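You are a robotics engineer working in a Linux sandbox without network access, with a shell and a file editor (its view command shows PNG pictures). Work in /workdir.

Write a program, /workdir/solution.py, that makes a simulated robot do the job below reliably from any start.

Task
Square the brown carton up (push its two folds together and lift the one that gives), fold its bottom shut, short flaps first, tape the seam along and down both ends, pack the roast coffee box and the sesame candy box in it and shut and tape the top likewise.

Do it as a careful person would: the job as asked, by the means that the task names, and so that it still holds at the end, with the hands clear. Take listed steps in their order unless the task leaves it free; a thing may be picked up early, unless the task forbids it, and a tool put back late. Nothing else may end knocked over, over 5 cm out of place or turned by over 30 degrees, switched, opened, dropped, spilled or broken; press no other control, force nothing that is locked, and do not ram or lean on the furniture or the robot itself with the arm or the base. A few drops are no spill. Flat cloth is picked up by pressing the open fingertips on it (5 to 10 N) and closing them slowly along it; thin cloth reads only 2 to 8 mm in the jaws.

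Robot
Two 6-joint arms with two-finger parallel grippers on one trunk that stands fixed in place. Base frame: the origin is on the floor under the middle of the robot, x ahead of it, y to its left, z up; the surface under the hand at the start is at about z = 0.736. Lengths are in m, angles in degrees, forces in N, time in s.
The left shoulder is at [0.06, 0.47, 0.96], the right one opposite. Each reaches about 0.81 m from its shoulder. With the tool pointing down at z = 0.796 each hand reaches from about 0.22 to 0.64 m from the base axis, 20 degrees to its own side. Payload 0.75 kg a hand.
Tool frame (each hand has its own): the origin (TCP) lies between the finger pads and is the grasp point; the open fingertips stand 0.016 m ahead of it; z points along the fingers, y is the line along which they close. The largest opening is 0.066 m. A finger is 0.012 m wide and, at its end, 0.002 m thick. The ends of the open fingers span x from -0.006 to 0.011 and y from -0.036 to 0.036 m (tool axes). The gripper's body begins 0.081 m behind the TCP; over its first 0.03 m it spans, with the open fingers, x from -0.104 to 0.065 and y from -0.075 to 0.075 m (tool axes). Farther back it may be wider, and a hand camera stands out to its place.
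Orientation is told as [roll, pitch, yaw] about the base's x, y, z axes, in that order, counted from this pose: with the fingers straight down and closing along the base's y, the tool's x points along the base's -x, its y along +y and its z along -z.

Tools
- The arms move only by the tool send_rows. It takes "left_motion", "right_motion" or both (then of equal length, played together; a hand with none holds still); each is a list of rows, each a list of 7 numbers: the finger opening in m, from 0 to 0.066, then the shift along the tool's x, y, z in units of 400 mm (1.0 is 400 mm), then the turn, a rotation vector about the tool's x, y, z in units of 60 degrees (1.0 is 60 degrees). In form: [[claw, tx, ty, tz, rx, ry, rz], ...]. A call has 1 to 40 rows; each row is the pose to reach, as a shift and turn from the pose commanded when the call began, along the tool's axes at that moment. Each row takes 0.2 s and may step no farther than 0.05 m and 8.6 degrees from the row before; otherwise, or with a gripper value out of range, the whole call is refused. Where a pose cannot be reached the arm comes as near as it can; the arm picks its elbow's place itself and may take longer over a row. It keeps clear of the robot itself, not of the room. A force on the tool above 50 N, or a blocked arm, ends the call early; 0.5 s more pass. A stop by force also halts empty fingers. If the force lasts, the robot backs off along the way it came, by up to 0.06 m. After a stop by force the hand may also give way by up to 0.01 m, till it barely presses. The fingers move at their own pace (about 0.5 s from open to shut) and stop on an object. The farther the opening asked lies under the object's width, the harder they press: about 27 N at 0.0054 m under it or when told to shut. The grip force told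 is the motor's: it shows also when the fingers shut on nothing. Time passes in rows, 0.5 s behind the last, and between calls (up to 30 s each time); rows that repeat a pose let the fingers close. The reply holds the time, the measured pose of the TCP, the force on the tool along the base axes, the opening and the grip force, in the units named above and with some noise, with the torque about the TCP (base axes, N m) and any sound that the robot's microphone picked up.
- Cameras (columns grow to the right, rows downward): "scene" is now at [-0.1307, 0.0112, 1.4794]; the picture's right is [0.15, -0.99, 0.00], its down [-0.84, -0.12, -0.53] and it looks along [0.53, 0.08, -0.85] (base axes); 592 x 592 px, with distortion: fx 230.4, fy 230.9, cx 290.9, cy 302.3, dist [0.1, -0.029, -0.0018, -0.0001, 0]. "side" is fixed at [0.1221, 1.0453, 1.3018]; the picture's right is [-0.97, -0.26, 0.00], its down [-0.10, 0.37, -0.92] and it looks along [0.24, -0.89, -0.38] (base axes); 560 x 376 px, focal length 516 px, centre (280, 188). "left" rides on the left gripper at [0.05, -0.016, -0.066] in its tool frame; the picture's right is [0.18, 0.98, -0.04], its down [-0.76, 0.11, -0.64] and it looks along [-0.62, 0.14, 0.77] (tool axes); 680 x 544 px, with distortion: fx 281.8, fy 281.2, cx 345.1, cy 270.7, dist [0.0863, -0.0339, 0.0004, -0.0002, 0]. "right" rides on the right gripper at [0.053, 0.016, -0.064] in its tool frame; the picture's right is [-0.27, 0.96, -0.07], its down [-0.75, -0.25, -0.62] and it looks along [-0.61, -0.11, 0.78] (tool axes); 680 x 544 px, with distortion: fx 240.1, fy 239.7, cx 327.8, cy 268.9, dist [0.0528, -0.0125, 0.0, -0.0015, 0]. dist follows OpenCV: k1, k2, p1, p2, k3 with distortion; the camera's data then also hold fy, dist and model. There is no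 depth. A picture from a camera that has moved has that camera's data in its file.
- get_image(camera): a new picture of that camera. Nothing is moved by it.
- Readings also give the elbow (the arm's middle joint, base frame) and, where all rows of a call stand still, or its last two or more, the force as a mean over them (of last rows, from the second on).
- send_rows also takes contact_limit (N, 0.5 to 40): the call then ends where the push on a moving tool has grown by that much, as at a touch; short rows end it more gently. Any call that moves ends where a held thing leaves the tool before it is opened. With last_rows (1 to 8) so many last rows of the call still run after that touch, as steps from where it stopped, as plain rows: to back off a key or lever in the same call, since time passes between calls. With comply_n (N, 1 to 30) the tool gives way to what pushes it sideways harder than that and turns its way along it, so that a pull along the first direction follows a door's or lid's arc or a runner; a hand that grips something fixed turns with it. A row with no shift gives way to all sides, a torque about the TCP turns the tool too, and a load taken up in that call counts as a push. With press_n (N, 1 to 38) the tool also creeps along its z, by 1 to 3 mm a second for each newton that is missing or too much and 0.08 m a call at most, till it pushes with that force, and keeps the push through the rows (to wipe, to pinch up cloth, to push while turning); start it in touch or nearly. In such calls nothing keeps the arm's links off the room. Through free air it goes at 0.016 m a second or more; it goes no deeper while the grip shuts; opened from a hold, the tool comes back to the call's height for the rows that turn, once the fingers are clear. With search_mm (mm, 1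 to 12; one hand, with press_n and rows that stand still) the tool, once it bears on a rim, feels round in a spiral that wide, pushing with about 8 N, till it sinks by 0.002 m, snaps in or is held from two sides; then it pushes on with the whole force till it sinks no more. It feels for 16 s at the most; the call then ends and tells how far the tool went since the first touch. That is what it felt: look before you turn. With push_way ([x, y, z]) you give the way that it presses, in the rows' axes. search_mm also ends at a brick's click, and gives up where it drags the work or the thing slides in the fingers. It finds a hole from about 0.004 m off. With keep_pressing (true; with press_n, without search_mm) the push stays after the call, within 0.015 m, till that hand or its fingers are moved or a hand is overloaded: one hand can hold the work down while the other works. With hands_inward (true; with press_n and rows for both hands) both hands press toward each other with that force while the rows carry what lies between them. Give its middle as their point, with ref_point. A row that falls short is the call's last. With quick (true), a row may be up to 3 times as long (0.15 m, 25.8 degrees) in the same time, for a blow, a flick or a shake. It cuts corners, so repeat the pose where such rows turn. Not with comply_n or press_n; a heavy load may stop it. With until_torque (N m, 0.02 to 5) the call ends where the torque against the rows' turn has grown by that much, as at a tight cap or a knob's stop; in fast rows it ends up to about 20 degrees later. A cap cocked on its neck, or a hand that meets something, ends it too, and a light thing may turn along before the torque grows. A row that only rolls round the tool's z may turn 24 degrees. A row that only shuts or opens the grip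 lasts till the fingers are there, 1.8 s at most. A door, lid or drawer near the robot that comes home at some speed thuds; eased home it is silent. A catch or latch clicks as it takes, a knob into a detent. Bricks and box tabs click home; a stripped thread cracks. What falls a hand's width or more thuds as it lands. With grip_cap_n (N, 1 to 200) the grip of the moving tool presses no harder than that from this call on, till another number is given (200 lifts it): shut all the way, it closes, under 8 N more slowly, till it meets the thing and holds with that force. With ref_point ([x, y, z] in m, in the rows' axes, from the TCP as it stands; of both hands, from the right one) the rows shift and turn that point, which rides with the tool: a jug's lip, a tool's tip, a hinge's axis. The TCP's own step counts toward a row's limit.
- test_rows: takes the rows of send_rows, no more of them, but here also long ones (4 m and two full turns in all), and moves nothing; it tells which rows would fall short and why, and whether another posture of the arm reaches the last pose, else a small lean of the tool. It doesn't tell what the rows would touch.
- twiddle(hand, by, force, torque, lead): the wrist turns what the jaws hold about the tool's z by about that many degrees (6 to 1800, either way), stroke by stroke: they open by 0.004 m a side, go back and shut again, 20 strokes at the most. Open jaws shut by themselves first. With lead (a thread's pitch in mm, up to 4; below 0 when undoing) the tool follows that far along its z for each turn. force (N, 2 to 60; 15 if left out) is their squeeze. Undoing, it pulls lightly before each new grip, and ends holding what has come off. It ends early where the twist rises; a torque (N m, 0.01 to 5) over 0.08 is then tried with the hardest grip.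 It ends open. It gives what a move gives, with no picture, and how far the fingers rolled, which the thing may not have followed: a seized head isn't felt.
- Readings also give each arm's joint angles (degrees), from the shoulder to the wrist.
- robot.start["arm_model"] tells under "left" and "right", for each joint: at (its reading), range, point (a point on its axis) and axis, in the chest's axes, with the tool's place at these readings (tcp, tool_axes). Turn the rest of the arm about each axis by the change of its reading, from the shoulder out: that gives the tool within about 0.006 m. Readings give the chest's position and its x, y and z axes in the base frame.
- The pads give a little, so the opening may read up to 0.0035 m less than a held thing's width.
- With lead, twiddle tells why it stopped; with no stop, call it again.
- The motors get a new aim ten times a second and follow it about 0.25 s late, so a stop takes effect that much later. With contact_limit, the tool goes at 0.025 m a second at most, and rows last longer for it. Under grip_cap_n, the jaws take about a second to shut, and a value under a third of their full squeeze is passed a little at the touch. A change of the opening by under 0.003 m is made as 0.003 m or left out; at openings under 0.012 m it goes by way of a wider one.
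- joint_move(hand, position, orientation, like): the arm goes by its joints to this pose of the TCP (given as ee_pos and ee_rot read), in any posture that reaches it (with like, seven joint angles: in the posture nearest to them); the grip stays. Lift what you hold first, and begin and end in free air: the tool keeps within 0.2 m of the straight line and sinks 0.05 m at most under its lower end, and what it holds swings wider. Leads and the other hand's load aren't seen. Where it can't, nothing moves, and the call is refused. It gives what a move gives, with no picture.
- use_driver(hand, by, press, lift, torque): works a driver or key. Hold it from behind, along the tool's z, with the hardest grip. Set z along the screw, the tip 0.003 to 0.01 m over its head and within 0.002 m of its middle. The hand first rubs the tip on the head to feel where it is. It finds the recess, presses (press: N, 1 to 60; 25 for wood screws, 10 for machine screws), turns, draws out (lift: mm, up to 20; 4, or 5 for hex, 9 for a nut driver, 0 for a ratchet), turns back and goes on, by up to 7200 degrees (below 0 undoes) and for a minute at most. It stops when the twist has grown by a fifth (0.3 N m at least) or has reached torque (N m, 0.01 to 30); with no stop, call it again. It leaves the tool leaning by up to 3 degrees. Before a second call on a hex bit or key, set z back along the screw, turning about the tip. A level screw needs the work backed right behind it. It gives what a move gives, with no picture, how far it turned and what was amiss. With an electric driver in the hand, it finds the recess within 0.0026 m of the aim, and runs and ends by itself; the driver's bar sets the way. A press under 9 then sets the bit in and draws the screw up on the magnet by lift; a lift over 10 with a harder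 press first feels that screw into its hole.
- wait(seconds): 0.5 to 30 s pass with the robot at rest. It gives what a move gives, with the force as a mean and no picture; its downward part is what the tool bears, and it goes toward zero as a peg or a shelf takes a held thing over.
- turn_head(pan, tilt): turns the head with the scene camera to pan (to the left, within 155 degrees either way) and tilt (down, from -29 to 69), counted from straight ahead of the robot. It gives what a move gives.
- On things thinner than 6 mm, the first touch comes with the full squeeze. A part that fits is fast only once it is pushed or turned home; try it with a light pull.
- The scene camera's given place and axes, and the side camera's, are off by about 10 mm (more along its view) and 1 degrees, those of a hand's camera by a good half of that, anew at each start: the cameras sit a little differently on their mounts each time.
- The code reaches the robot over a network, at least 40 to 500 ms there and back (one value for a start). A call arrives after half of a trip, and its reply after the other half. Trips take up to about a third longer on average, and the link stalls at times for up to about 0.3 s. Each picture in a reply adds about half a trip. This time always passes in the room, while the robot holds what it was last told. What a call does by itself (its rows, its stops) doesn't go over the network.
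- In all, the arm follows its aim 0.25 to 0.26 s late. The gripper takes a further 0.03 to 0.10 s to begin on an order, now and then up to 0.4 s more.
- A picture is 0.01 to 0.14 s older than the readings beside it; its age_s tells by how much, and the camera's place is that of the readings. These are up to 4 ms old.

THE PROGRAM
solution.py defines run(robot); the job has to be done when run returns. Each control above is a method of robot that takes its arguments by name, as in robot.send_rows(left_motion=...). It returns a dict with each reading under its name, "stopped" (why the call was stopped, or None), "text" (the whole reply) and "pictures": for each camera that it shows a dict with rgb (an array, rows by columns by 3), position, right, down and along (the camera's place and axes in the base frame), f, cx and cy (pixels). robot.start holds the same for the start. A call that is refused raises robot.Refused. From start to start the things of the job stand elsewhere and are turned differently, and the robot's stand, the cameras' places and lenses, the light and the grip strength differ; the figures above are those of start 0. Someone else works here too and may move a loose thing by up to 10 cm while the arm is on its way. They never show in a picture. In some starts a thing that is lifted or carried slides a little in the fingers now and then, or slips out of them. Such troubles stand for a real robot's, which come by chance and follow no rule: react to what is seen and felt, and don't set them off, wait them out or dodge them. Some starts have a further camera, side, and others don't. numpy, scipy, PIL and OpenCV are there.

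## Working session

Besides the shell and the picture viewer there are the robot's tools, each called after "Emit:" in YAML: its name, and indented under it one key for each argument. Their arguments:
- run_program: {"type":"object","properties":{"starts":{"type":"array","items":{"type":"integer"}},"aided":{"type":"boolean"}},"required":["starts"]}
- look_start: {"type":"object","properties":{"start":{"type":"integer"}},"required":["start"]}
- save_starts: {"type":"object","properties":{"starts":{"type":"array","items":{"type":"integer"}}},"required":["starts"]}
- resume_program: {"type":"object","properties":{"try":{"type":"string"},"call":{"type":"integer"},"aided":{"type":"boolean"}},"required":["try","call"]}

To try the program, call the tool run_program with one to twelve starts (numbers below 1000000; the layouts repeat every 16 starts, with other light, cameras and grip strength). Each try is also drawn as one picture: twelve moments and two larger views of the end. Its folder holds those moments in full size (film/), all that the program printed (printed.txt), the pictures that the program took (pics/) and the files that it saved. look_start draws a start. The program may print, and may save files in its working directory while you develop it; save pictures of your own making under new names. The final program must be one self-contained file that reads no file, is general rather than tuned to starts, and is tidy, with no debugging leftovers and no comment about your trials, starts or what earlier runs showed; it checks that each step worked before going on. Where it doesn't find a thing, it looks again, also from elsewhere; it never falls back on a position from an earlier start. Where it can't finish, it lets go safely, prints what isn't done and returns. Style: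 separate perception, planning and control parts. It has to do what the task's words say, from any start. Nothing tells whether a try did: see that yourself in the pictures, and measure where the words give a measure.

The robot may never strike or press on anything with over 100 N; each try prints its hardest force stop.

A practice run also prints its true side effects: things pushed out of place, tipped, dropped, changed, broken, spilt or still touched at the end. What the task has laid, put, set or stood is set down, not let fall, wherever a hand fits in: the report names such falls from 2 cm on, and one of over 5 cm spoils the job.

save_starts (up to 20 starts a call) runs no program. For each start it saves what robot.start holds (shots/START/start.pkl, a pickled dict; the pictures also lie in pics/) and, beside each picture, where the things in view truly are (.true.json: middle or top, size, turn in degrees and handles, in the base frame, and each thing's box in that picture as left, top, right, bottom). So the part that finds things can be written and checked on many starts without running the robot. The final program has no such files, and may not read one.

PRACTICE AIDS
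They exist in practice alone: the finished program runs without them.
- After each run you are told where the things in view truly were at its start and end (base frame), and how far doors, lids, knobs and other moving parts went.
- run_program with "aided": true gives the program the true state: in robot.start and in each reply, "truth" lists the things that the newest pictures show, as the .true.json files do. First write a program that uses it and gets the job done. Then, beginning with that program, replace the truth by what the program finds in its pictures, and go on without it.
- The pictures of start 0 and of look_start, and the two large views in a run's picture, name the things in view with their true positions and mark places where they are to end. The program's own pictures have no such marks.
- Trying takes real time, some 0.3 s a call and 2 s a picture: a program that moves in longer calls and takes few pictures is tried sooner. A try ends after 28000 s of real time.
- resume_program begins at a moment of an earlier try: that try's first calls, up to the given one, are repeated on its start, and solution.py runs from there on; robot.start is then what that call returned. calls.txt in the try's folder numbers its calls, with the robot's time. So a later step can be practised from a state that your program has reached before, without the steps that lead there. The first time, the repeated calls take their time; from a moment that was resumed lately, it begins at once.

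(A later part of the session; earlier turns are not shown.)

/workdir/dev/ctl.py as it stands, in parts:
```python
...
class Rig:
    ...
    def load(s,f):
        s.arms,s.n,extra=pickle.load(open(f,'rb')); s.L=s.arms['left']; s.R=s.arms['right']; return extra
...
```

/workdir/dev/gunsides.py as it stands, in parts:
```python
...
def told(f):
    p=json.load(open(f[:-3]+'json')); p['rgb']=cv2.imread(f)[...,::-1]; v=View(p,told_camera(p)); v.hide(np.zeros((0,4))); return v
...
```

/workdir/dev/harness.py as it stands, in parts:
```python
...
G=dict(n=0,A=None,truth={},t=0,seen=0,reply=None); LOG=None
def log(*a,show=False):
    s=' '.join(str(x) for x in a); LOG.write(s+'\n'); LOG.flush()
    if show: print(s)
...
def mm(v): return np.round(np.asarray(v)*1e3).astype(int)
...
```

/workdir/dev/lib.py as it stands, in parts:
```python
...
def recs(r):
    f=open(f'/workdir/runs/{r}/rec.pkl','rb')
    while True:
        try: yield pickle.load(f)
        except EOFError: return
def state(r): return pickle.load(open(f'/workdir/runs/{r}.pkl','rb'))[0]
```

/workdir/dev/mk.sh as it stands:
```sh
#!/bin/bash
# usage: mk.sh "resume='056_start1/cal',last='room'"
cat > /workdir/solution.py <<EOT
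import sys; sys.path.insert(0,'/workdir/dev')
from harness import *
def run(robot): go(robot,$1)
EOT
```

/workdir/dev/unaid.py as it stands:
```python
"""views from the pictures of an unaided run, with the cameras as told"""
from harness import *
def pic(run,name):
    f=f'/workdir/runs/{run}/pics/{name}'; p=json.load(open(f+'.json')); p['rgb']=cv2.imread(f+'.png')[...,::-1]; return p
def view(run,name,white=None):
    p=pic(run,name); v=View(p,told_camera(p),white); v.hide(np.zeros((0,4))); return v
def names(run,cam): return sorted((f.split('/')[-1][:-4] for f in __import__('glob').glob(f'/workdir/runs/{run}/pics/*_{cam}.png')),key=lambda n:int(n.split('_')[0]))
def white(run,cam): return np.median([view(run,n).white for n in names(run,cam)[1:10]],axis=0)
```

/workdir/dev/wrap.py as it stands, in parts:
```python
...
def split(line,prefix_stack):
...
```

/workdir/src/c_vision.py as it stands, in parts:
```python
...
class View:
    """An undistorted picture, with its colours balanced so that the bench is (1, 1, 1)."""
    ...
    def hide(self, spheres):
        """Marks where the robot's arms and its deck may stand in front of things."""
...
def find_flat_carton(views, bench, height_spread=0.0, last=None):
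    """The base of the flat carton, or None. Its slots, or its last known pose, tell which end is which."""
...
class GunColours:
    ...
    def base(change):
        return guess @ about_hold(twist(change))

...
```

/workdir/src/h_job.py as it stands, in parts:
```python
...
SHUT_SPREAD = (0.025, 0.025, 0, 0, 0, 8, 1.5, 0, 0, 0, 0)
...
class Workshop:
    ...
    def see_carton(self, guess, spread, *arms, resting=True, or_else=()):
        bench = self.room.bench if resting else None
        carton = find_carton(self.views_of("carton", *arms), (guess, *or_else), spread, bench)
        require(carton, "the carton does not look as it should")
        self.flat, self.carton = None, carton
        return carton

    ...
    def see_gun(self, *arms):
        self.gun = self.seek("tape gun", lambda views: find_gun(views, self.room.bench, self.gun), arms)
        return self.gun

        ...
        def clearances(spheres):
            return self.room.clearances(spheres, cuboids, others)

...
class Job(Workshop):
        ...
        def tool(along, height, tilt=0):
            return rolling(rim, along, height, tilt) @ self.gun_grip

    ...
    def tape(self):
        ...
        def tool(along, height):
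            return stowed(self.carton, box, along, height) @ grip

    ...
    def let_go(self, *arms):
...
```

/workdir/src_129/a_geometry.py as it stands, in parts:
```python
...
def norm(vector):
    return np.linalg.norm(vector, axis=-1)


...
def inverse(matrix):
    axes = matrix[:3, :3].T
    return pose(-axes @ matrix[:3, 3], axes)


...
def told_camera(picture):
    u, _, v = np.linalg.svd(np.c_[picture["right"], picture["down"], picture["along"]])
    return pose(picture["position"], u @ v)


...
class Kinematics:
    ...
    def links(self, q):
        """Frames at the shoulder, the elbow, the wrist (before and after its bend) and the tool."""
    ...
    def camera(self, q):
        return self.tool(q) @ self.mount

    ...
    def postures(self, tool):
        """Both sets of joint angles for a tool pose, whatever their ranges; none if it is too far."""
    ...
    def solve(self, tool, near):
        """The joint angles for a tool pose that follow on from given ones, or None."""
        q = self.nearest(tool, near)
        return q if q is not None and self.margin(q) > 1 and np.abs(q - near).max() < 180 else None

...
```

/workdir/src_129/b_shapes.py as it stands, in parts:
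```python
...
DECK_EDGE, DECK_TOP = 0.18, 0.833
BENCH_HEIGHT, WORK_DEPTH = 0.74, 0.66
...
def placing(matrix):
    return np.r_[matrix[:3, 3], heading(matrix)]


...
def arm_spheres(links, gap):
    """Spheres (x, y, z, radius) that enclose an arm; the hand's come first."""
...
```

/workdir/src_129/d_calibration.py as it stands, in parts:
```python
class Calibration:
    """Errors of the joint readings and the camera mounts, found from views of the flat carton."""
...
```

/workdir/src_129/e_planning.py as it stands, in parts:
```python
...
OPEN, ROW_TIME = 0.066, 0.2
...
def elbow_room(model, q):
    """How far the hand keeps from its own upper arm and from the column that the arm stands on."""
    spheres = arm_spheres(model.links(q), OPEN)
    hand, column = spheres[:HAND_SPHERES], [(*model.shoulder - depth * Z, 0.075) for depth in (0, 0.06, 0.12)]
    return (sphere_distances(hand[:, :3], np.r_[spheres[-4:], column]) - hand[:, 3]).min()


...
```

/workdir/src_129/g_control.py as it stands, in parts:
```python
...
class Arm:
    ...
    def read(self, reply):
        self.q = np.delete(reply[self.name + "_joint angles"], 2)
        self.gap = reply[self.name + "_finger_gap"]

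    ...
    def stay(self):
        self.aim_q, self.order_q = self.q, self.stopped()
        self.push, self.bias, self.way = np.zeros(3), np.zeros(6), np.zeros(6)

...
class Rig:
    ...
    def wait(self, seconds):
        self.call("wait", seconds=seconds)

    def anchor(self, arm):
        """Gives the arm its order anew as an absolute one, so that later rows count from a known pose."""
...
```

```bash
cd /workdir; cat > /tmp/t.py <<'EOF'
import sys; sys.path.insert(0,'/workdir/dev')
from harness import *
J=state('130_start268/room2'); m=J.right.model; print(m.limits.T, DECK_EDGE, DECK_TOP)
for r in recs('130_start268'):
    if 164<=r['n']<=169 and r['arm']=='right':
        print(r['n'],r['aim'].round(1),(r['order']-r['q']).round(1),r['F'],'tau',(r['F']@r['J']).round(1),round(elbow_room(m,r['q']),3))
        S=arm_spheres(m.links(r['q']),0)
c=J.room.clearances(S,[]); i=np.argsort(c)[:8]; print(np.c_[i,S[i],c[i]])
EOF
python3 /tmp/t.py; grep -n "def arm_spheres" -B12 -A22 src/b_shapes.py
```

```text
158-
159-def about_hold(change):
160-    """A change of the gun's pose, made about the place where its handle is held."""
161-    return shift(*GUN_HOLD) @ change @ shift(*-GUN_HOLD)
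162-
163-
164-def gun_bulk(base):
165-    return [apply(base, cuboid((-0.155, -0.03, 0), (-0.015, -0.005, 0.046))),
166-            apply(base, cuboid((-0.017, -0.05, 0), (0.095, 0.066, 0.058))),
167-            apply(base, cuboid((0.07, -0.066, 0), (0.155, 0.02, 0.058)))]
168-
169-
170:def arm_spheres(links, gap):
171-    """Spheres (x, y, z, radius) that enclose an arm; the hand's come first."""
172-    shoulder, elbow, wrist, _, tool = links
173-    finger = ((0.001, 0.010, 0.007), (0.005, -0.005, 0.013), (0.011, -0.025, 0.022), (0.016, -0.05, 0.029))
174-    hand = [(0.002, side * (gap / 2 + out), z, radius) for side in (-1, 1) for out, z, radius in finger]
175-    hand += [(0, y, -0.085, 0.03) for y in (-0.055, -0.02, 0.02, 0.055)]
176-    hand += [(0.055, 0, -0.078, 0.03), (-0.084, 0, -0.113, 0.038), (-0.01, 0, -0.125, 0.038), (0, 0, -0.165, 0.04)]
177-    hand = np.array(hand)
178-    spheres = [np.c_[apply(tool, hand[:, :3]), hand[:, 3]]]
179-    for start, end in ((wrist, elbow), (elbow, shoulder)):
180-        spheres.append(np.c_[np.linspace(start[:3, 3], end[:3, 3], 7, endpoint=False), np.full(7, 0.048)])
181-    return np.vstack(spheres)Traceback (most recent call last):
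  File "/tmp/t.py", line 3, in <module>
    J=state('130_start268/room2'); m=J.right.model; print(m.limits.T, DECK_EDGE, DECK_TOP)
  File "/workdir/dev/lib.py", line 37, in state
    def state(r): return pickle.load(open(f'/workdir/runs/{r}.pkl','rb'))[0]
                                     ~~~~^^^^^^^^^^^^^^^^^^^^^^^^^^^^^^^
FileNotFoundError: [Errno 2] No such file or directory: '/workdir/runs/130_start268/room2.pkl'
```

```bash
cd /workdir; sed -i 's/room2/room/' /tmp/t.py; python3 /tmp/t.py; sed -n 60,110p src/e_planning.py; ls runs/130_start268/pics | grep png | sed -n 38,46p | tr '\n' ' '
```

```text
[[-175. -104.    2. -175. -105. -175.]
 [ 175.   70.  178.  175.  126.  175.]] 0.18 0.833
164 [ 36.2  21.6 139.1 -89.8 -20.3 -15.3] [ 0.3 -0.3 -0.2  0.9 -0.1 -0.8] [-1.   -1.9   3.3  -0.06  0.    0.  ] tau [-0.2 -0.7  0.4 -0.1 -0.  -0. ] 0.159
165 [ 36.4  22.1 138.3 -90.3 -20.2 -14.5] [ 0.4 -0.2 -0.6 -0.3 -0.1  0.5] [-1.7  -2.8   3.8   0.03  0.05  0.05] tau [-0.2 -0.6  0.8 -0.1 -0.2 -0. ] 0.159
166 [ 36.6  22.6 137.4 -90.9 -20.1 -13.6] [ 0.6  0.3 -1.3  0.3 -0.   0.1] [ -9.8  -15.7   18.7   -0.08  -0.04  -0.09] tau [-1.2 -2.7  4.9 -0.6 -0.3  0.1] 0.159
167 [ 36.8  23.1 136.6 -91.5 -20.1 -12.8] [ 0.7  0.9 -1.9  2.2  0.1 -1.5] [-17.5  -24.1   31.3   -0.23   0.03  -0.17] tau [-1.2 -4.5  8.  -1.  -1.   0.2] 0.161
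169 [ 36.4  22.1 137.4 -95.2 -20.3  -9.6] [ 0.  -0.8 -0.3  0.1 -0.1  0. ] [-1.4  -3.4   7.3  -0.06 -0.07  0.06] tau [-0.4 -1.8  0.2 -0.1 -0.1 -0.1] 0.161
[[ 4.     0.288 -0.206  0.75   0.007  0.005]
 [ 0.     0.289 -0.205  0.751  0.007  0.006]
 [ 5.     0.286 -0.216  0.762  0.013  0.011]
 [ 1.     0.292 -0.21   0.766  0.013  0.015]
 [ 6.     0.282 -0.231  0.777  0.022  0.017]
 [13.     0.218 -0.222  0.882  0.038  0.024]
 [ 2.     0.295 -0.215  0.785  0.022  0.026]
 [ 7.     0.279 -0.246  0.796  0.029  0.029]]

def elbow_room(model, q):
    """How far the hand keeps from its own upper arm and from the column that the arm stands on."""
    spheres = arm_spheres(model.links(q), OPEN)
    hand, column = spheres[:HAND_SPHERES], [(*model.shoulder - depth * Z, 0.075) for depth in (0, 0.06, 0.12)]
    return (sphere_distances(hand[:, :3], np.r_[spheres[-4:], column]) - hand[:, 3]).min()


def filling_spheres(cuboids, tool):
    """Spheres, in the tool's frame, that stand for cuboids."""
    spheres = []
    for vertices in cuboids:
        edges = vertices[[4, 2, 1]] - vertices[0]
        counts = np.ceil(norm(edges) / 0.05).astype(int)
        shares = (np.array(list(np.ndindex(*counts))) + 0.5) / counts
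        spheres += [np.r_[point, norm(norm(edges) / counts) / 2.4]
                    for point in apply(inverse(tool), vertices[0] + shares @ edges)]
    return np.array(spheres)


class Room:
    """What stands still: the bench, foreign things on it, the robot's deck and whatever is beside the robot."""

    STEEP, TALL, DEPTH, HALF_WIDTH = 0.1, 0.28, 0.77, 0.82
    DECK = cuboid((-0.3, -0.62, 0.7), (DECK_EDGE, 0.62, DECK_TOP))

    def __init__(self, bench, inside, clear):
        self.bench, self.inside, self.clear = bench, inside, clear

    def clearances(self, spheres, cuboids=(), others=None):
        """How far each sphere is from the room, from the cuboids and from other spheres."""
        points, height = spheres[:, :3], spheres[:, 2] - self.bench
        foreign = Plan.at(self.clear, points[:, :2].clip(Plan.GRID[:, 0, 0], Plan.GRID[:, -2, -2]))
        distances = [height, self.DEPTH - points[:, 0], self.HALF_WIDTH - np.abs(points[:, 1]),
                     np.maximum(foreign + 0.5 * (height - self.STEEP).clip(min=0), height - self.TALL),
                     cuboid_distances(points, [self.DECK, *cuboids])]
        if others is not None:
            distances.append(sphere_distances(points, others))
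        return np.min(distances, axis=0) - spheres[:, 3]


class Router:
    """Finds ways between two sets of joint angles; near either end a way may be as tight as that end is."""

    LEVERS = np.array([1, 1, 1, 0.5, 0.5, 0.35])
    LOW, HIGH = np.array([(-60, -60, 15, -172, -100, -172), (110, 65, 165, 172, 120, 172)])
    MARGIN = 0.035

    def __init__(self, spheres_at, clearances, allowed, start, goal):
        self.spheres_at, self.clearances, self.allowed = spheres_at, clearances, allowed
        self.start, self.goal = start, goal
211_scene.png 229_scene.png 238_scene.png 241_left.png 244_left.png 247_left.png 251_left.png 254_left.png 257_left.png 
```

```bash
cd /workdir; cat > /tmp/t.py <<'EOF'
import sys; sys.path.insert(0,'/workdir/dev')
from harness import *
import glob,collections
n=0; J=[]
for f in sorted(glob.glob('/workdir/runs/*/log.txt')):
    if int(f[14:17])<93: continue
    L=open(f).read().split('\n'); S=[i for i,l in enumerate(L) if 'see_held_gun' in l]
    for i in S:
        tr=[];h=''
        for l in L[i+1:i+70]:
            if 'heard' in l: h=''.join(w[0].upper() for w in l.split()[2:])
            elif 'lay_strip' in l and '] r ' in l and 'nose' in l: v=re.search(r'nose\[(.*)\]',l)[1].split(); tr.append((int(v[0]),int(v[2]),h)); h=''
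            elif 'lay_strip' in l or 'see_' in l: break
        if len(tr)<8: continue
        n+=1; x=np.array([t[0] for t in tr]); z=np.array([t[1] for t in tr]); over=z[:-1].max()-z[-2]; J.append(over)
        if any('S' in t[2] for t in tr[5:]) or over>3: print(f[14:-8],over,' '.join(f'{a},{b}{c}' for a,b,c in tr[2:]))
print(n,collections.Counter(J))
F=[]
for f in sorted(glob.glob('/workdir/runs/*/rec.pkl')):
    if int(f[14:17])<93: continue
    for r in recs(f[14:-8]):
        if r['where'].startswith('slide_flat') and r['bias'].any() and not r['push'].any() and len(r['track'])<=2: F.append((r['F'][2],f[14:-8],r['n']))
print(np.percentile([x[0] for x in F],(1,50,90,95,98,99)),len(F)); print([(round(a),b,c) for a,b,c in sorted(F)[-24:]])
EOF
python3 /tmp/t.py
```

```text
86 Counter({np.int64(0): 57, np.int64(1): 26, np.int64(2): 3})
[-4.3   1.9   3.2   3.7   8.   14.69] 1236
[(8, '110_start76', 161), (8, '102_start76', 141), (10, '102_start76', 160), (10, '125_start252', 167), (11, '103_start76', 160), (12, '094_start60', 153), (12, '102_start76', 212), (12, '113_start214', 119), (14, '110_start92', 160), (14, '102_start76', 162), (14, '094_start60', 198), (15, '102_start76', 161), (15, '130_start268', 191), (15, '113_start214', 120), (16, '102_start76', 213), (16, '103_start76', 162), (18, '110_start76', 162), (19, '130_start268', 166), (23, '103_start76', 161), (25, '110_start92', 161), (27, '130_start268', 192), (31, '130_start268', 167), (33, '125_start252', 168), (34, '110_start92', 162)]
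```

```bash
cd /workdir; cat /tmp/a.txt | cut -c1-200 | head; cat > dev/callmap.py <<'EOF'
"""callmap.py run first last: calls of an unaided run with durations and picture names"""
import sys,glob
r='/workdir/runs/'+sys.argv[1]; P=iter(sorted((f.split('/')[-1][:-4] for f in glob.glob(r+'/pics/*.png') if '/000_' not in f),key=lambda n:int(n.split('_')[0]))); t0=0; out=[]
for l in open(r+'/calls.txt'):
    w=l.split()
    if not w or not w[0].isdigit(): continue
    n,t=int(w[0]),float(w[1]); s=f'[{n}={next(P)}]' if w[3]=='get_image' else f'{n}:{t-t0:.1f}'+('' if w[3]=='send_rows' else w[3][0]); t0=t
    if int(sys.argv[2])<=n<=int(sys.argv[3]): out.append(s)
print(*out)
EOF
python3 dev/callmap.py 129_start263 680 1010
```

```text
680:1.0 681:2.0 682:1.9 683:3.2 684:1.2w [685=724_scene] 686:1.3w [687=726_scene] 688:7.9 689:1.2w [690=729_scene] [691=730_right] 692:3.6 693:2.5 694:1.3 695:1.9 696:2.2 697:1.2w [698=737_scene] 699:5.5 700:1.1w [701=740_scene] [702=741_right] 703:2.1 704:1.9 705:1.0 706:0.9 707:1.8 708:1.1 709:0.8 710:0.9 711:0.8 712:0.9 713:0.8 714:0.9 715:0.8 716:1.3 717:1.2 718:1.7 719:1.8 720:2.6 721:1.1 722:3.0 723:1.1 724:2.2 725:4.1 726:3.9 727:2.4 728:1.0 729:0.9 730:0.9 731:0.8 732:0.9 733:0.8 734:0.8 735:0.9 736:0.8 737:1.5 738:1.3 739:1.8 740:3.1 741:2.2 742:1.7 743:6.0 744:1.7 745:1.0 746:1.1 747:2.3 748:1.4 749:1.2w [750=790_scene] 751:5.5 752:5.9 753:1.1w [754=794_scene] 755:2.9w [756=796_scene] 757:1.3w [758=798_scene] 759:0.9 760:1.9 761:1.2 762:0.9 763:1.8 764:1.3 765:1.1w [766=806_scene] 767:5.4 768:2.1 769:1.8 770:1.2w [771=811_scene] 772:7.7 773:1.2w [774=814_scene] [775=815_right] 776:3.3 777:2.6 778:1.3 779:1.9 780:2.3 781:1.1w [782=822_scene] 783:5.5 784:1.1w [785=825_scene] [786=826_right] 787:2.2 788:1.9 789:1.0 790:0.9 791:1.8 792:1.1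 793:0.8 794:0.9 795:0.8 796:0.9 797:0.8 798:0.9 799:0.8 800:1.3 801:1.2 802:1.7 803:1.8 804:2.5 805:1.1 806:3.1 807:1.2 808:2.2 809:4.1 810:3.8 811:2.6 812:1.1 813:0.8 814:0.9 815:0.8 816:0.9 817:0.8 818:0.9 819:0.8 820:0.9 821:1.4 822:1.3 823:1.9 824:3.0 825:2.3 826:1.6 827:6.0 828:1.0 829:0.8 830:1.0 831:1.8 832:1.9 833:1.8 834:3.3 835:0.9j 836:5.8 837:0.9j 838:1.1w [839=880_scene] 840:4.2 841:1.2w [842=883_scene] [843=884_right] 844:3.6 845:2.4 846:1.1 847:1.9 848:1.6 849:0.9 850:1.0 851:1.9 852:1.7 853:2.2 854:1.2w [855=896_scene] 856:3.0w [857=898_scene] 858:1.3w [859=900_scene] 860:4.8 861:1.2w [862=903_right] 863:1.2w [864=905_scene] [865=906_right] 866:1.6 867:1.2w [868=909_right] 869:1.2w [870=911_scene] [871=912_right] 872:1.6 873:1.2w [874=915_right] 875:1.2w [876=917_scene] [877=918_right] 878:1.2 879:1.9 880:4.6 881:0.9 882:1.8 883:1.3 884:1.1w [885=926_scene] 886:5.4 887:2.1 888:1.8 889:1.2w [890=931_scene] 891:7.7 892:1.2w [893=934_scene] [894=935_right] 895:3.7 896:2.6 897:1.3 898:1.9 899:2.5 900:1.1w [901=942_scene] 902:5.5 903:1.1w [904=945_scene] [905=946_right] 906:2.3 907:1.8 908:1.1 909:0.8 910:1.9 911:1.0 912:0.9 913:0.8 914:0.9 915:0.8 916:0.9 917:0.8 918:1.3 919:1.0 920:1.7 921:1.8 922:2.5 923:1.0 924:3.1 925:1.1 926:2.2 927:4.1 928:3.8 929:2.5 930:1.0 931:0.9 932:0.8 933:0.9 934:0.8 935:0.9 936:0.8 937:0.9 938:1.2 939:1.3 940:1.8 941:3.1 942:2.3 943:1.6 944:6.0 945:1.6 946:1.1 947:1.0 948:2.3 949:1.5 950:1.1w [951=992_scene] 952:5.3 953:6.1 954:1.2w [955=996_scene] 956:2.8w [957=998_scene] 958:1.3w [959=1000_scene] 960:4.8 961:1.1w [962=1003_right] 963:1.2w [964=1005_scene] [965=1006_right] 966:1.6 967:1.1w [968=1009_right] 969:1.3w [970=1011_scene] [971=1012_right] 972:1.6 973:1.1w [974=1015_right] 975:1.3w [976=1017_scene] [977=1018_right] 978:1.2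 979:1.8 980:4.7 981:0.8 982:1.9 983:1.2 984:1.2w [985=1026_scene] 986:5.5 987:2.0 988:1.9 989:1.1w [990=1031_scene] 991:7.7 992:1.2w [993=1034_scene] [994=1035_right] 995:3.4 996:2.6 997:1.3 998:1.9 999:2.2 1000:1.2w [1001=1042_scene] 1002:5.1 1003:1.1w [1004=1045_scene] [1005=1046_right] 1006:2.1 1007:1.9 1008:1.0 1009:1.1 1010:1.8
```

```bash
cd /workdir; sed -n '/^def facing/,$p' src/e_planning.py; cat src/d_calibration.py; sed -n '/def postures/,$p' src/a_geometry.py
```

```text
def facing(model, eye, target, up):
    """The tool pose that puts the hand's camera at eye, with the target in the clear above the fingers."""
    return frame(eye, target - eye, x=up) @ inverse(frame(model.mount[:3, 3], (-0.3, 0, 1), x=X))


def viewpoints(model, target, distances, is_free, count):
    """Joint angles, chosen at random, from which the hand's camera sees the target."""
    random, found = np.random.default_rng(0), []
    homeward = atan2(*(model.shoulder - target)[1::-1])
    for _ in range(60 * count):
        direction = turn_z(random.uniform(0, 360)) @ turn_y(random.uniform(5, 58))
        eye = target + direction[:3, 2] * random.uniform(*distances)
        up = turn_z(homeward + random.uniform(-110, 110))[:3, 0] - 0.3 * Z
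        found += [q for q in model.postures(facing(model, eye, target, up))
                  if model.margin(q) > 8 and q[2] > 25 and abs(q[3]) < 115 and abs(q[4]) > 8
                  and elbow_room(model, q) > 0.04 and is_free(q)]
        if len(found) >= count:
            break
    return found


def telling_views(model, candidates, target, count):
    """The views that tell most about where the fingertips are when they work at the bench's middle."""
    def slopes(quantity):
        errors = np.diag(Calibration.ARM) / 100
        return np.array([quantity(model.corrected(np.eye(4), e[:6], e[6:])) - quantity(model) for e in errors]) * 100

    def image(camera):
        local = apply(inverse(camera), target + cuboid((-0.12, -0.12, 0), (0.12, 0.12, 0))[::2])
        return (local[:, :2] / local[:, 2:]).ravel() / 0.003

    side = np.sign(model.shoulder[1])
    working = [model.nearest(frame((0.37, 0, 0.85), z, x=-X), PARKED)
               for z in ((0, -side, -2), (1, -side, -2), (0, -side, 0))]
    tips = slopes(lambda m: np.concatenate([m.tool(q)[:3, 3] for q in working]))
    gains = [(lambda s: s @ s.T)(slopes(lambda m: image(m.camera(q)))) for q in candidates]
    known, chosen = np.eye(len(Calibration.ARM)), []
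    for _ in range(min(count, len(candidates))):
        best = min(set(range(len(gains))) - set(chosen),
                   key=lambda i: np.trace(tips.T @ np.linalg.solve(known + gains[i], tips)))
        known, chosen = known + gains[best], chosen + [best]
    tour = [PARKED]
    while chosen:
        chosen.sort(key=lambda i: np.abs(candidates[i] - tour[-1]).sum())
        tour.append(candidates[chosen.pop(0)])
    return tour[1:]


class Calibration:
    """Errors of the joint readings and the camera mounts, found from views of the flat carton."""

    ARM = np.r_[1.2, 0.5, 0.5, 2.5, 2.5, 2.5, [0.005] * 3, [0.6] * 3]
    SPREAD = np.r_[0.03, 0.03, 0.02, 5, 0.5, 0.5, 0.01, 0.01, 0.016, [1.2] * 3, ARM, ARM]

    def __init__(self, told, scene, base):
        self.told, self.told_scene, self.guess = told, scene, np.r_[base[:3, 3], heading(base)]
        self.adopt(np.zeros(len(self.SPREAD)))

    def adopt(self, state):
        self.state, values = state, state * self.SPREAD
        self.base = self.guess + values[:4]
        trunk = shift(z=BENCH_HEIGHT) @ turn_x(values[4]) @ turn_y(values[5]) @ shift(z=-BENCH_HEIGHT)
        self.scene = self.told_scene @ twist(values[6:12])
        self.arms = {hand: self.told[hand].corrected(trunk, part[:6], part[6:])
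                     for hand, part in zip(HANDS, values[12:].reshape(2, 12))}

    def camera(self, name, q):
        return self.scene if name == "scene" else self.arms[name].camera(q)

    def first_edges(self, view):
        """The carton's edges in a view whose place is known only roughly."""
        lever = norm(view.camera[:3, 3] - self.base[:3])
        pivot = view.camera @ shift(z=lever)

        def shape(error):
            return flat_shape(pivot @ twist(error) @ inverse(pivot) @ placed(self.base))

        error = settle([view], shape, np.zeros(6), (0.02, 0.02, 0.008, 0, 0, 3), card_pixels)
        result = fit([view], shape, error, (0.02, 0.02, 0.02, 4, 4, 4), reach=14)
        return view.edges(shape(result.values), 2.0) if result.good else None

    def solve(self, shots):
        """Fits all errors to the shots (camera name, joint angles, view); tells how well each agrees."""
        def misfits(state):
            self.adopt(state)
            solids = flat_shape(placed(self.base))
            return [edge.misfit(view, solids, self.camera(name, q))
                    for (name, q, view), edge in zip(shots, edges) if edge]

        def residuals(state):
            return np.r_[soften(np.concatenate(misfits(state)), scale) * scale / 2, state]

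        edges = [self.first_edges(view) for _, _, view in shots]
        for scale, reach in ((30.0, None), (3.0, 4.0), (1.0, 2.0), (0.7, 2.0)):
            self.adopt(least_squares(residuals, self.state, max_nfev=8).x)
            if reach:
                for name, q, view in shots:
                    view.camera = self.camera(name, q)
                edges = [view.edges(flat_shape(placed(self.base)), reach) for _, _, view in shots]
        return np.array([(np.abs(misfit) < 1.3).sum() / max(edge.in_view, 1)
                         for misfit, edge in zip(misfits(self.state), edges)])
    def postures(self, tool):
        """Both sets of joint angles for a tool pose, whatever their ranges; none if it is too far."""
        tool = inverse(self.trunk) @ tool
        wrist = tool[:3, 3] - tool[:3, 2] * self.hand - self.shoulder
        span = norm(wrist)
        if span > self.upper + self.fore - 0.002:
            return []
        waist = atan2(wrist[1], wrist[0])
        lift = acos((self.upper ** 2 + span ** 2 - self.fore ** 2) / (2 * self.upper * span))
        knee = acos((self.upper ** 2 + self.fore ** 2 - span ** 2) / (2 * self.upper * self.fore))
        shoulder = 90 - atan2(wrist[2], norm(wrist[:2])) - lift - self.crank
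        elbow = 180 - knee + self.crank
        m = (turn_z(waist) @ turn_y(shoulder + elbow - 90)).T @ tool @ self.FLANGE.T
        roll, bend, spin = atan2(m[1, 0], -m[2, 0]), acos(m[0, 0]), atan2(m[0, 1], m[0, 2])
        return [wrap(np.array([self.sign * waist, shoulder, elbow, self.sign * (roll + flip),
                               bend * cos(flip), self.sign * (spin + flip)]) - self.offsets) for flip in (0, 180)]

    def nearest(self, tool, near):
        return min(self.postures(tool), key=lambda q: np.abs(wrap(q - near)).sum(), default=None)

    def solve(self, tool, near):
        """The joint angles for a tool pose that follow on from given ones, or None."""
        q = self.nearest(tool, near)
        return q if q is not None and self.margin(q) > 1 and np.abs(q - near).max() < 180 else None

    def joint_axes(self, links):
        shoulder, elbow, wrist, bent, _ = links
        axes = np.array([self.sign * Z, shoulder[:3, 1], shoulder[:3, 1],
                         self.sign * elbow[:3, 0], wrist[:3, 1], self.sign * bent[:3, 0]])
        return axes, np.array([link[:3, 3] for link in (shoulder, shoulder, elbow, wrist, wrist, wrist)])

    def jacobian(self, q):
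        links = self.links(q)
        axes, origins = self.joint_axes(links)
        return np.c_[np.cross(axes, links[4][:3, 3] - origins), axes].T

    def weight_torques(self, q):
        links = self.links(q)
        axes, origins = self.joint_axes(links)
        torques = np.zeros(6)
        for joints, mass, middle in ((2, 0.79, apply(links[0], (0.227, 0, 0))),
                                     (3, 0.73, apply(links[1], (0.187, 0, 0))),
                                     (5, 0.72, apply(links[4], (-0.008, 0, -0.1)))):
            lever = np.cross(middle - origins[:joints], -9.81 * mass * Z)
            torques[:joints] += (lever * axes[:joints]).sum(axis=1)
        return torques
```

```bash
cd /workdir/dev; cat /tmp/a.txt | cut -c1-220 | head -8; cat > recal.py <<'EOF'
"""the state of an aided run with the calibration of an unaided one on the same start"""
from unaid import *
def recal(un,aid,scene,lo,hi):
    J,g,d=pickle.load(open(f'/workdir/runs/{aid}.pkl','rb')); Q={a.name:np.array([r['q'] for r in recs(aid.split('/')[0]) if r['arm']==a.name and 'calibrate' in r['where']]) for a in J.rig.arms}
    W={c:white(un,c) for c in('scene','left','right')}; sv=view(un,scene,W['scene']); before=find_flat_carton([sv],BENCH_HEIGHT,.015,None); shots=[('scene',None,sv)]
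    for a in J.rig.arms:
        for n in names(un,a.name):
            if lo<=int(n.split('_')[0])<=hi:
                p=pic(un,n); q=min(a.told.postures(told_camera(p)@inverse(a.told.mount)),key=lambda q:norm(Q[a.name]-q).min()+1000*(abs(q[3])>118))
                v=View(p,a.model.camera(q),W[a.name]); v.hide(arm_spheres(a.model.links(q),OPEN)); shots.append((a.name,q,v)); print(n,q.round(),norm(Q[a.name]-q).min().round())
    c=Calibration({a.name:a.told for a in J.rig.arms},sv.camera,before); print(c.solve(shots))
    return J,g,d,c
if __name__=='__main__':
    J,g,d,c=recal('129_start263','130_start263/fold2','227_scene',228,281)
    old=state('130_start263/recal').flat; print('base',c.base,placing(old),'scene',mm((c.scene-J.sight.scene_camera)[:3,3]))
    for r in recs('130_start263'):
        if r['n'] in(819,828,832,840) and r['arm']=='right': print(r['n'],mm((c.arms['right'].tool(r['q'])-J.right.model.tool(r['q']))[:3,3]))
    J.sight.scene_camera=c.scene; J.room.bench=c.base[2]
    for a in J.rig.arms: a.model=c.arms[a.name]
    pickle.dump((J,g,d),open('/workdir/runs/130_start263/fold2u.pkl','wb'))
EOF
python3 recal.py
```

```text
230_left [ 38.  26. 101.  66.  41.   6.] 50.0
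233_left [ 25.  50.  60.  58.  82. -20.] 2.0
236_left [ 23.  59.  31.  51.  99. -46.] 5.0
240_left [ 75.  43.  57. -29.  69. -52.] 38.0
243_left [ 76.  48.  54. -30.  74.  58.] 55.0
246_left [ 65.  17. 108. -28.  21.  56.] 2.0
249_left [ 58.  22. 103.  -6.  11. -67.] 3.0
253_left [  23.   47.   69. -114.  -86. -159.] 2.0
258_right [20. 34. 86. 46. 79. 13.] 1.0
262_right [ 11.  17. 111.  53.  70. -16.] 41.0
265_right [  32.   25.   84.   26.   64. -123.] 1.0
268_right [35. 39. 64. 26. 87. 76.] 1.0
271_right [ 73.  59.  36. -35. 108.  54.] 2.0
275_right [ 86.  11. 115. -57.  63.  19.] 1.0
278_right [ 74.   0. 127. -48.  41.  77.] 1.0
281_right [ 54.   6. 120. -10.  28.  50.] 48.0
[0.974 0.835 0.667 0.066 0.853 0.811 0.447 0.395 0.507 0.954 0.851 0.954 1.    0.961 0.935 0.87  0.92 ]
base [   0.399    0.042    0.742 -100.415] [   0.398    0.039    0.741 -100.413] scene [0 0 1]
819 [-2  1  2]
828 [-2  1  2]
832 [-2  1  1]
840 [-1  0  0]
```

```bash
cd /workdir/dev; pgrep -af guntrue; cat /tmp/a.txt | cut -c1-220 | head -8; cat >> harness.py <<'EOF'
def adopt_unaided(then):
    """takes over from a moment of an unaided run at which both hands are free"""
    def f(J):
        J.rig.wait(.5)
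        for a in J.rig.arms: a.grip=0 if a.gap<.002 else min(OPEN,a.gap); a.stay(); J.rig.anchor(a)
        J.see_carton(J.carton,SHUT_SPREAD); J.see_gun(); then(J)
    return f
def strips(n):
    """lays n strips one after the other, telling what the check says of each"""
    def f(J):
        for i in range(n):
            try: J.tape(); log('strip ok',G['n'],show=True)
            except Failure as e: log('strip',G['n'],e,show=True); J.let_go(J.right)
    return f
EOF
./mk.sh "resume='130_start263/fold2u',last='fold2',watch=['roll:'],extra=adopt_unaided(strips(2))"
```

```text
(no output)
```

Emit:
resume_program:
  try: "129_start263"
  call: 758
  aided: true

```text
start 263: the program ran to its end; ended at 1543 s after 233 calls; force stops 0; side effects: none; picture: runs/131_start263/film.png
truly, at the start (base frame, m): brown carton middle [0.405, -0.184, 0.744], turned -79.0 degrees; roast coffee box middle [0.41, 0.041, 0.774], turned -62.0 degrees; brown carton inside top [0.361, -0.193, 0.821], turned -79.0 degrees; sesame candy box middle [0.589, -0.058, 0.764], turned -98.0 degrees; brown carton left wall middle [0.398, -0.15, 0.751], turned to 2.0 degrees (shut 90.0, open 0.0); brown carton back wall middle [0.433, -0.332, 0.753], turned to 178.0 degrees (shut 90.0, open 0.0); brown carton left bottom flap middle [0.315, -0.166, 0.751], turned to 0.0 degrees (shut 90.0, open 0.0); brown carton left top flap middle [0.482, -0.134, 0.751], turned to 0.0 degrees (shut 90.0, open 0.0); brown carton back top flap middle [0.52, -0.315, 0.753], turned to 0.0 degrees (shut 90.0, open 0.0); brown carton back bottom flap middle [0.346, -0.348, 0.753], turned to 0.0 degrees (shut 90.0, open 0.0); brown carton front bottom flap middle [0.318, -0.201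, 0.744], turned to 0.0 degrees (shut 90.0, open 0.0); brown carton front top flap middle [0.492, -0.168, 0.744], turned to 0.0 degrees (shut 90.0, open 0.0); red tape gun middle [0.482, -0.599, 0.771], turned -38.0 degrees; carton leaflet middle [0.807, -0.316, 0.875], turned -95.0 degrees
truly, at the end (base frame, m): brown carton middle [0.365, -0.152, 0.795], turned 153.0 degrees; roast coffee box middle [0.34, -0.05, 0.782], turned -118.0 degrees; brown carton inside top [0.4, -0.084, 0.75], turned 153.0 degrees; sesame candy box middle [0.415, -0.091, 0.769], turned -117.0 degrees; red tape gun middle [0.524, -0.628, 0.771], turned -54.0 degrees
truly, parts that move: brown carton left wall turns from 90 (shut) to 0 (open) degrees: 2 at the start, 2 to 135 on the way, 88.4 at the end; brown carton back wall turns from 90 (shut) to 0 (open) degrees: 178 at the start, 45 to 178 on the way, 91.6 at the end; brown carton left bottom flap turns from 90 (shut) to 0 (open) degrees: 0 at the start, -5.1 to 102.2 on the way, 89.7 at the end; brown carton left top flap turns from 90 (shut) to 0 (open) degrees: 0 at the start, -0.6 to 103.6 on the way, 90 at the end; brown carton back top flap turns from 90 (shut) to 0 (open) degrees: 0 at the start, -23.7 to 90.6 on the way, 90.3 at the end; brown carton back bottom flap turns from 90 (shut) to 0 (open) degrees: 0 at the start, -21.7 to 90.7 on the way, 90 at the end; brown carton front bottom flap turns from 90 (shut) to 0 (open) degrees: 0 at the start, -82.1 to 90.3 on the way, 90 at the end; brown carton front top flap turns from 90 (shut) to 0 (open) degrees: 0 at the start, -82.2 to 90.3 on the way, 90.3 at the end
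resumed dq [np.float64(84.3), np.float64(0.4)]
reached  799 1323.4
strip 913 the seam is not taped all along
strip ok 1032
```

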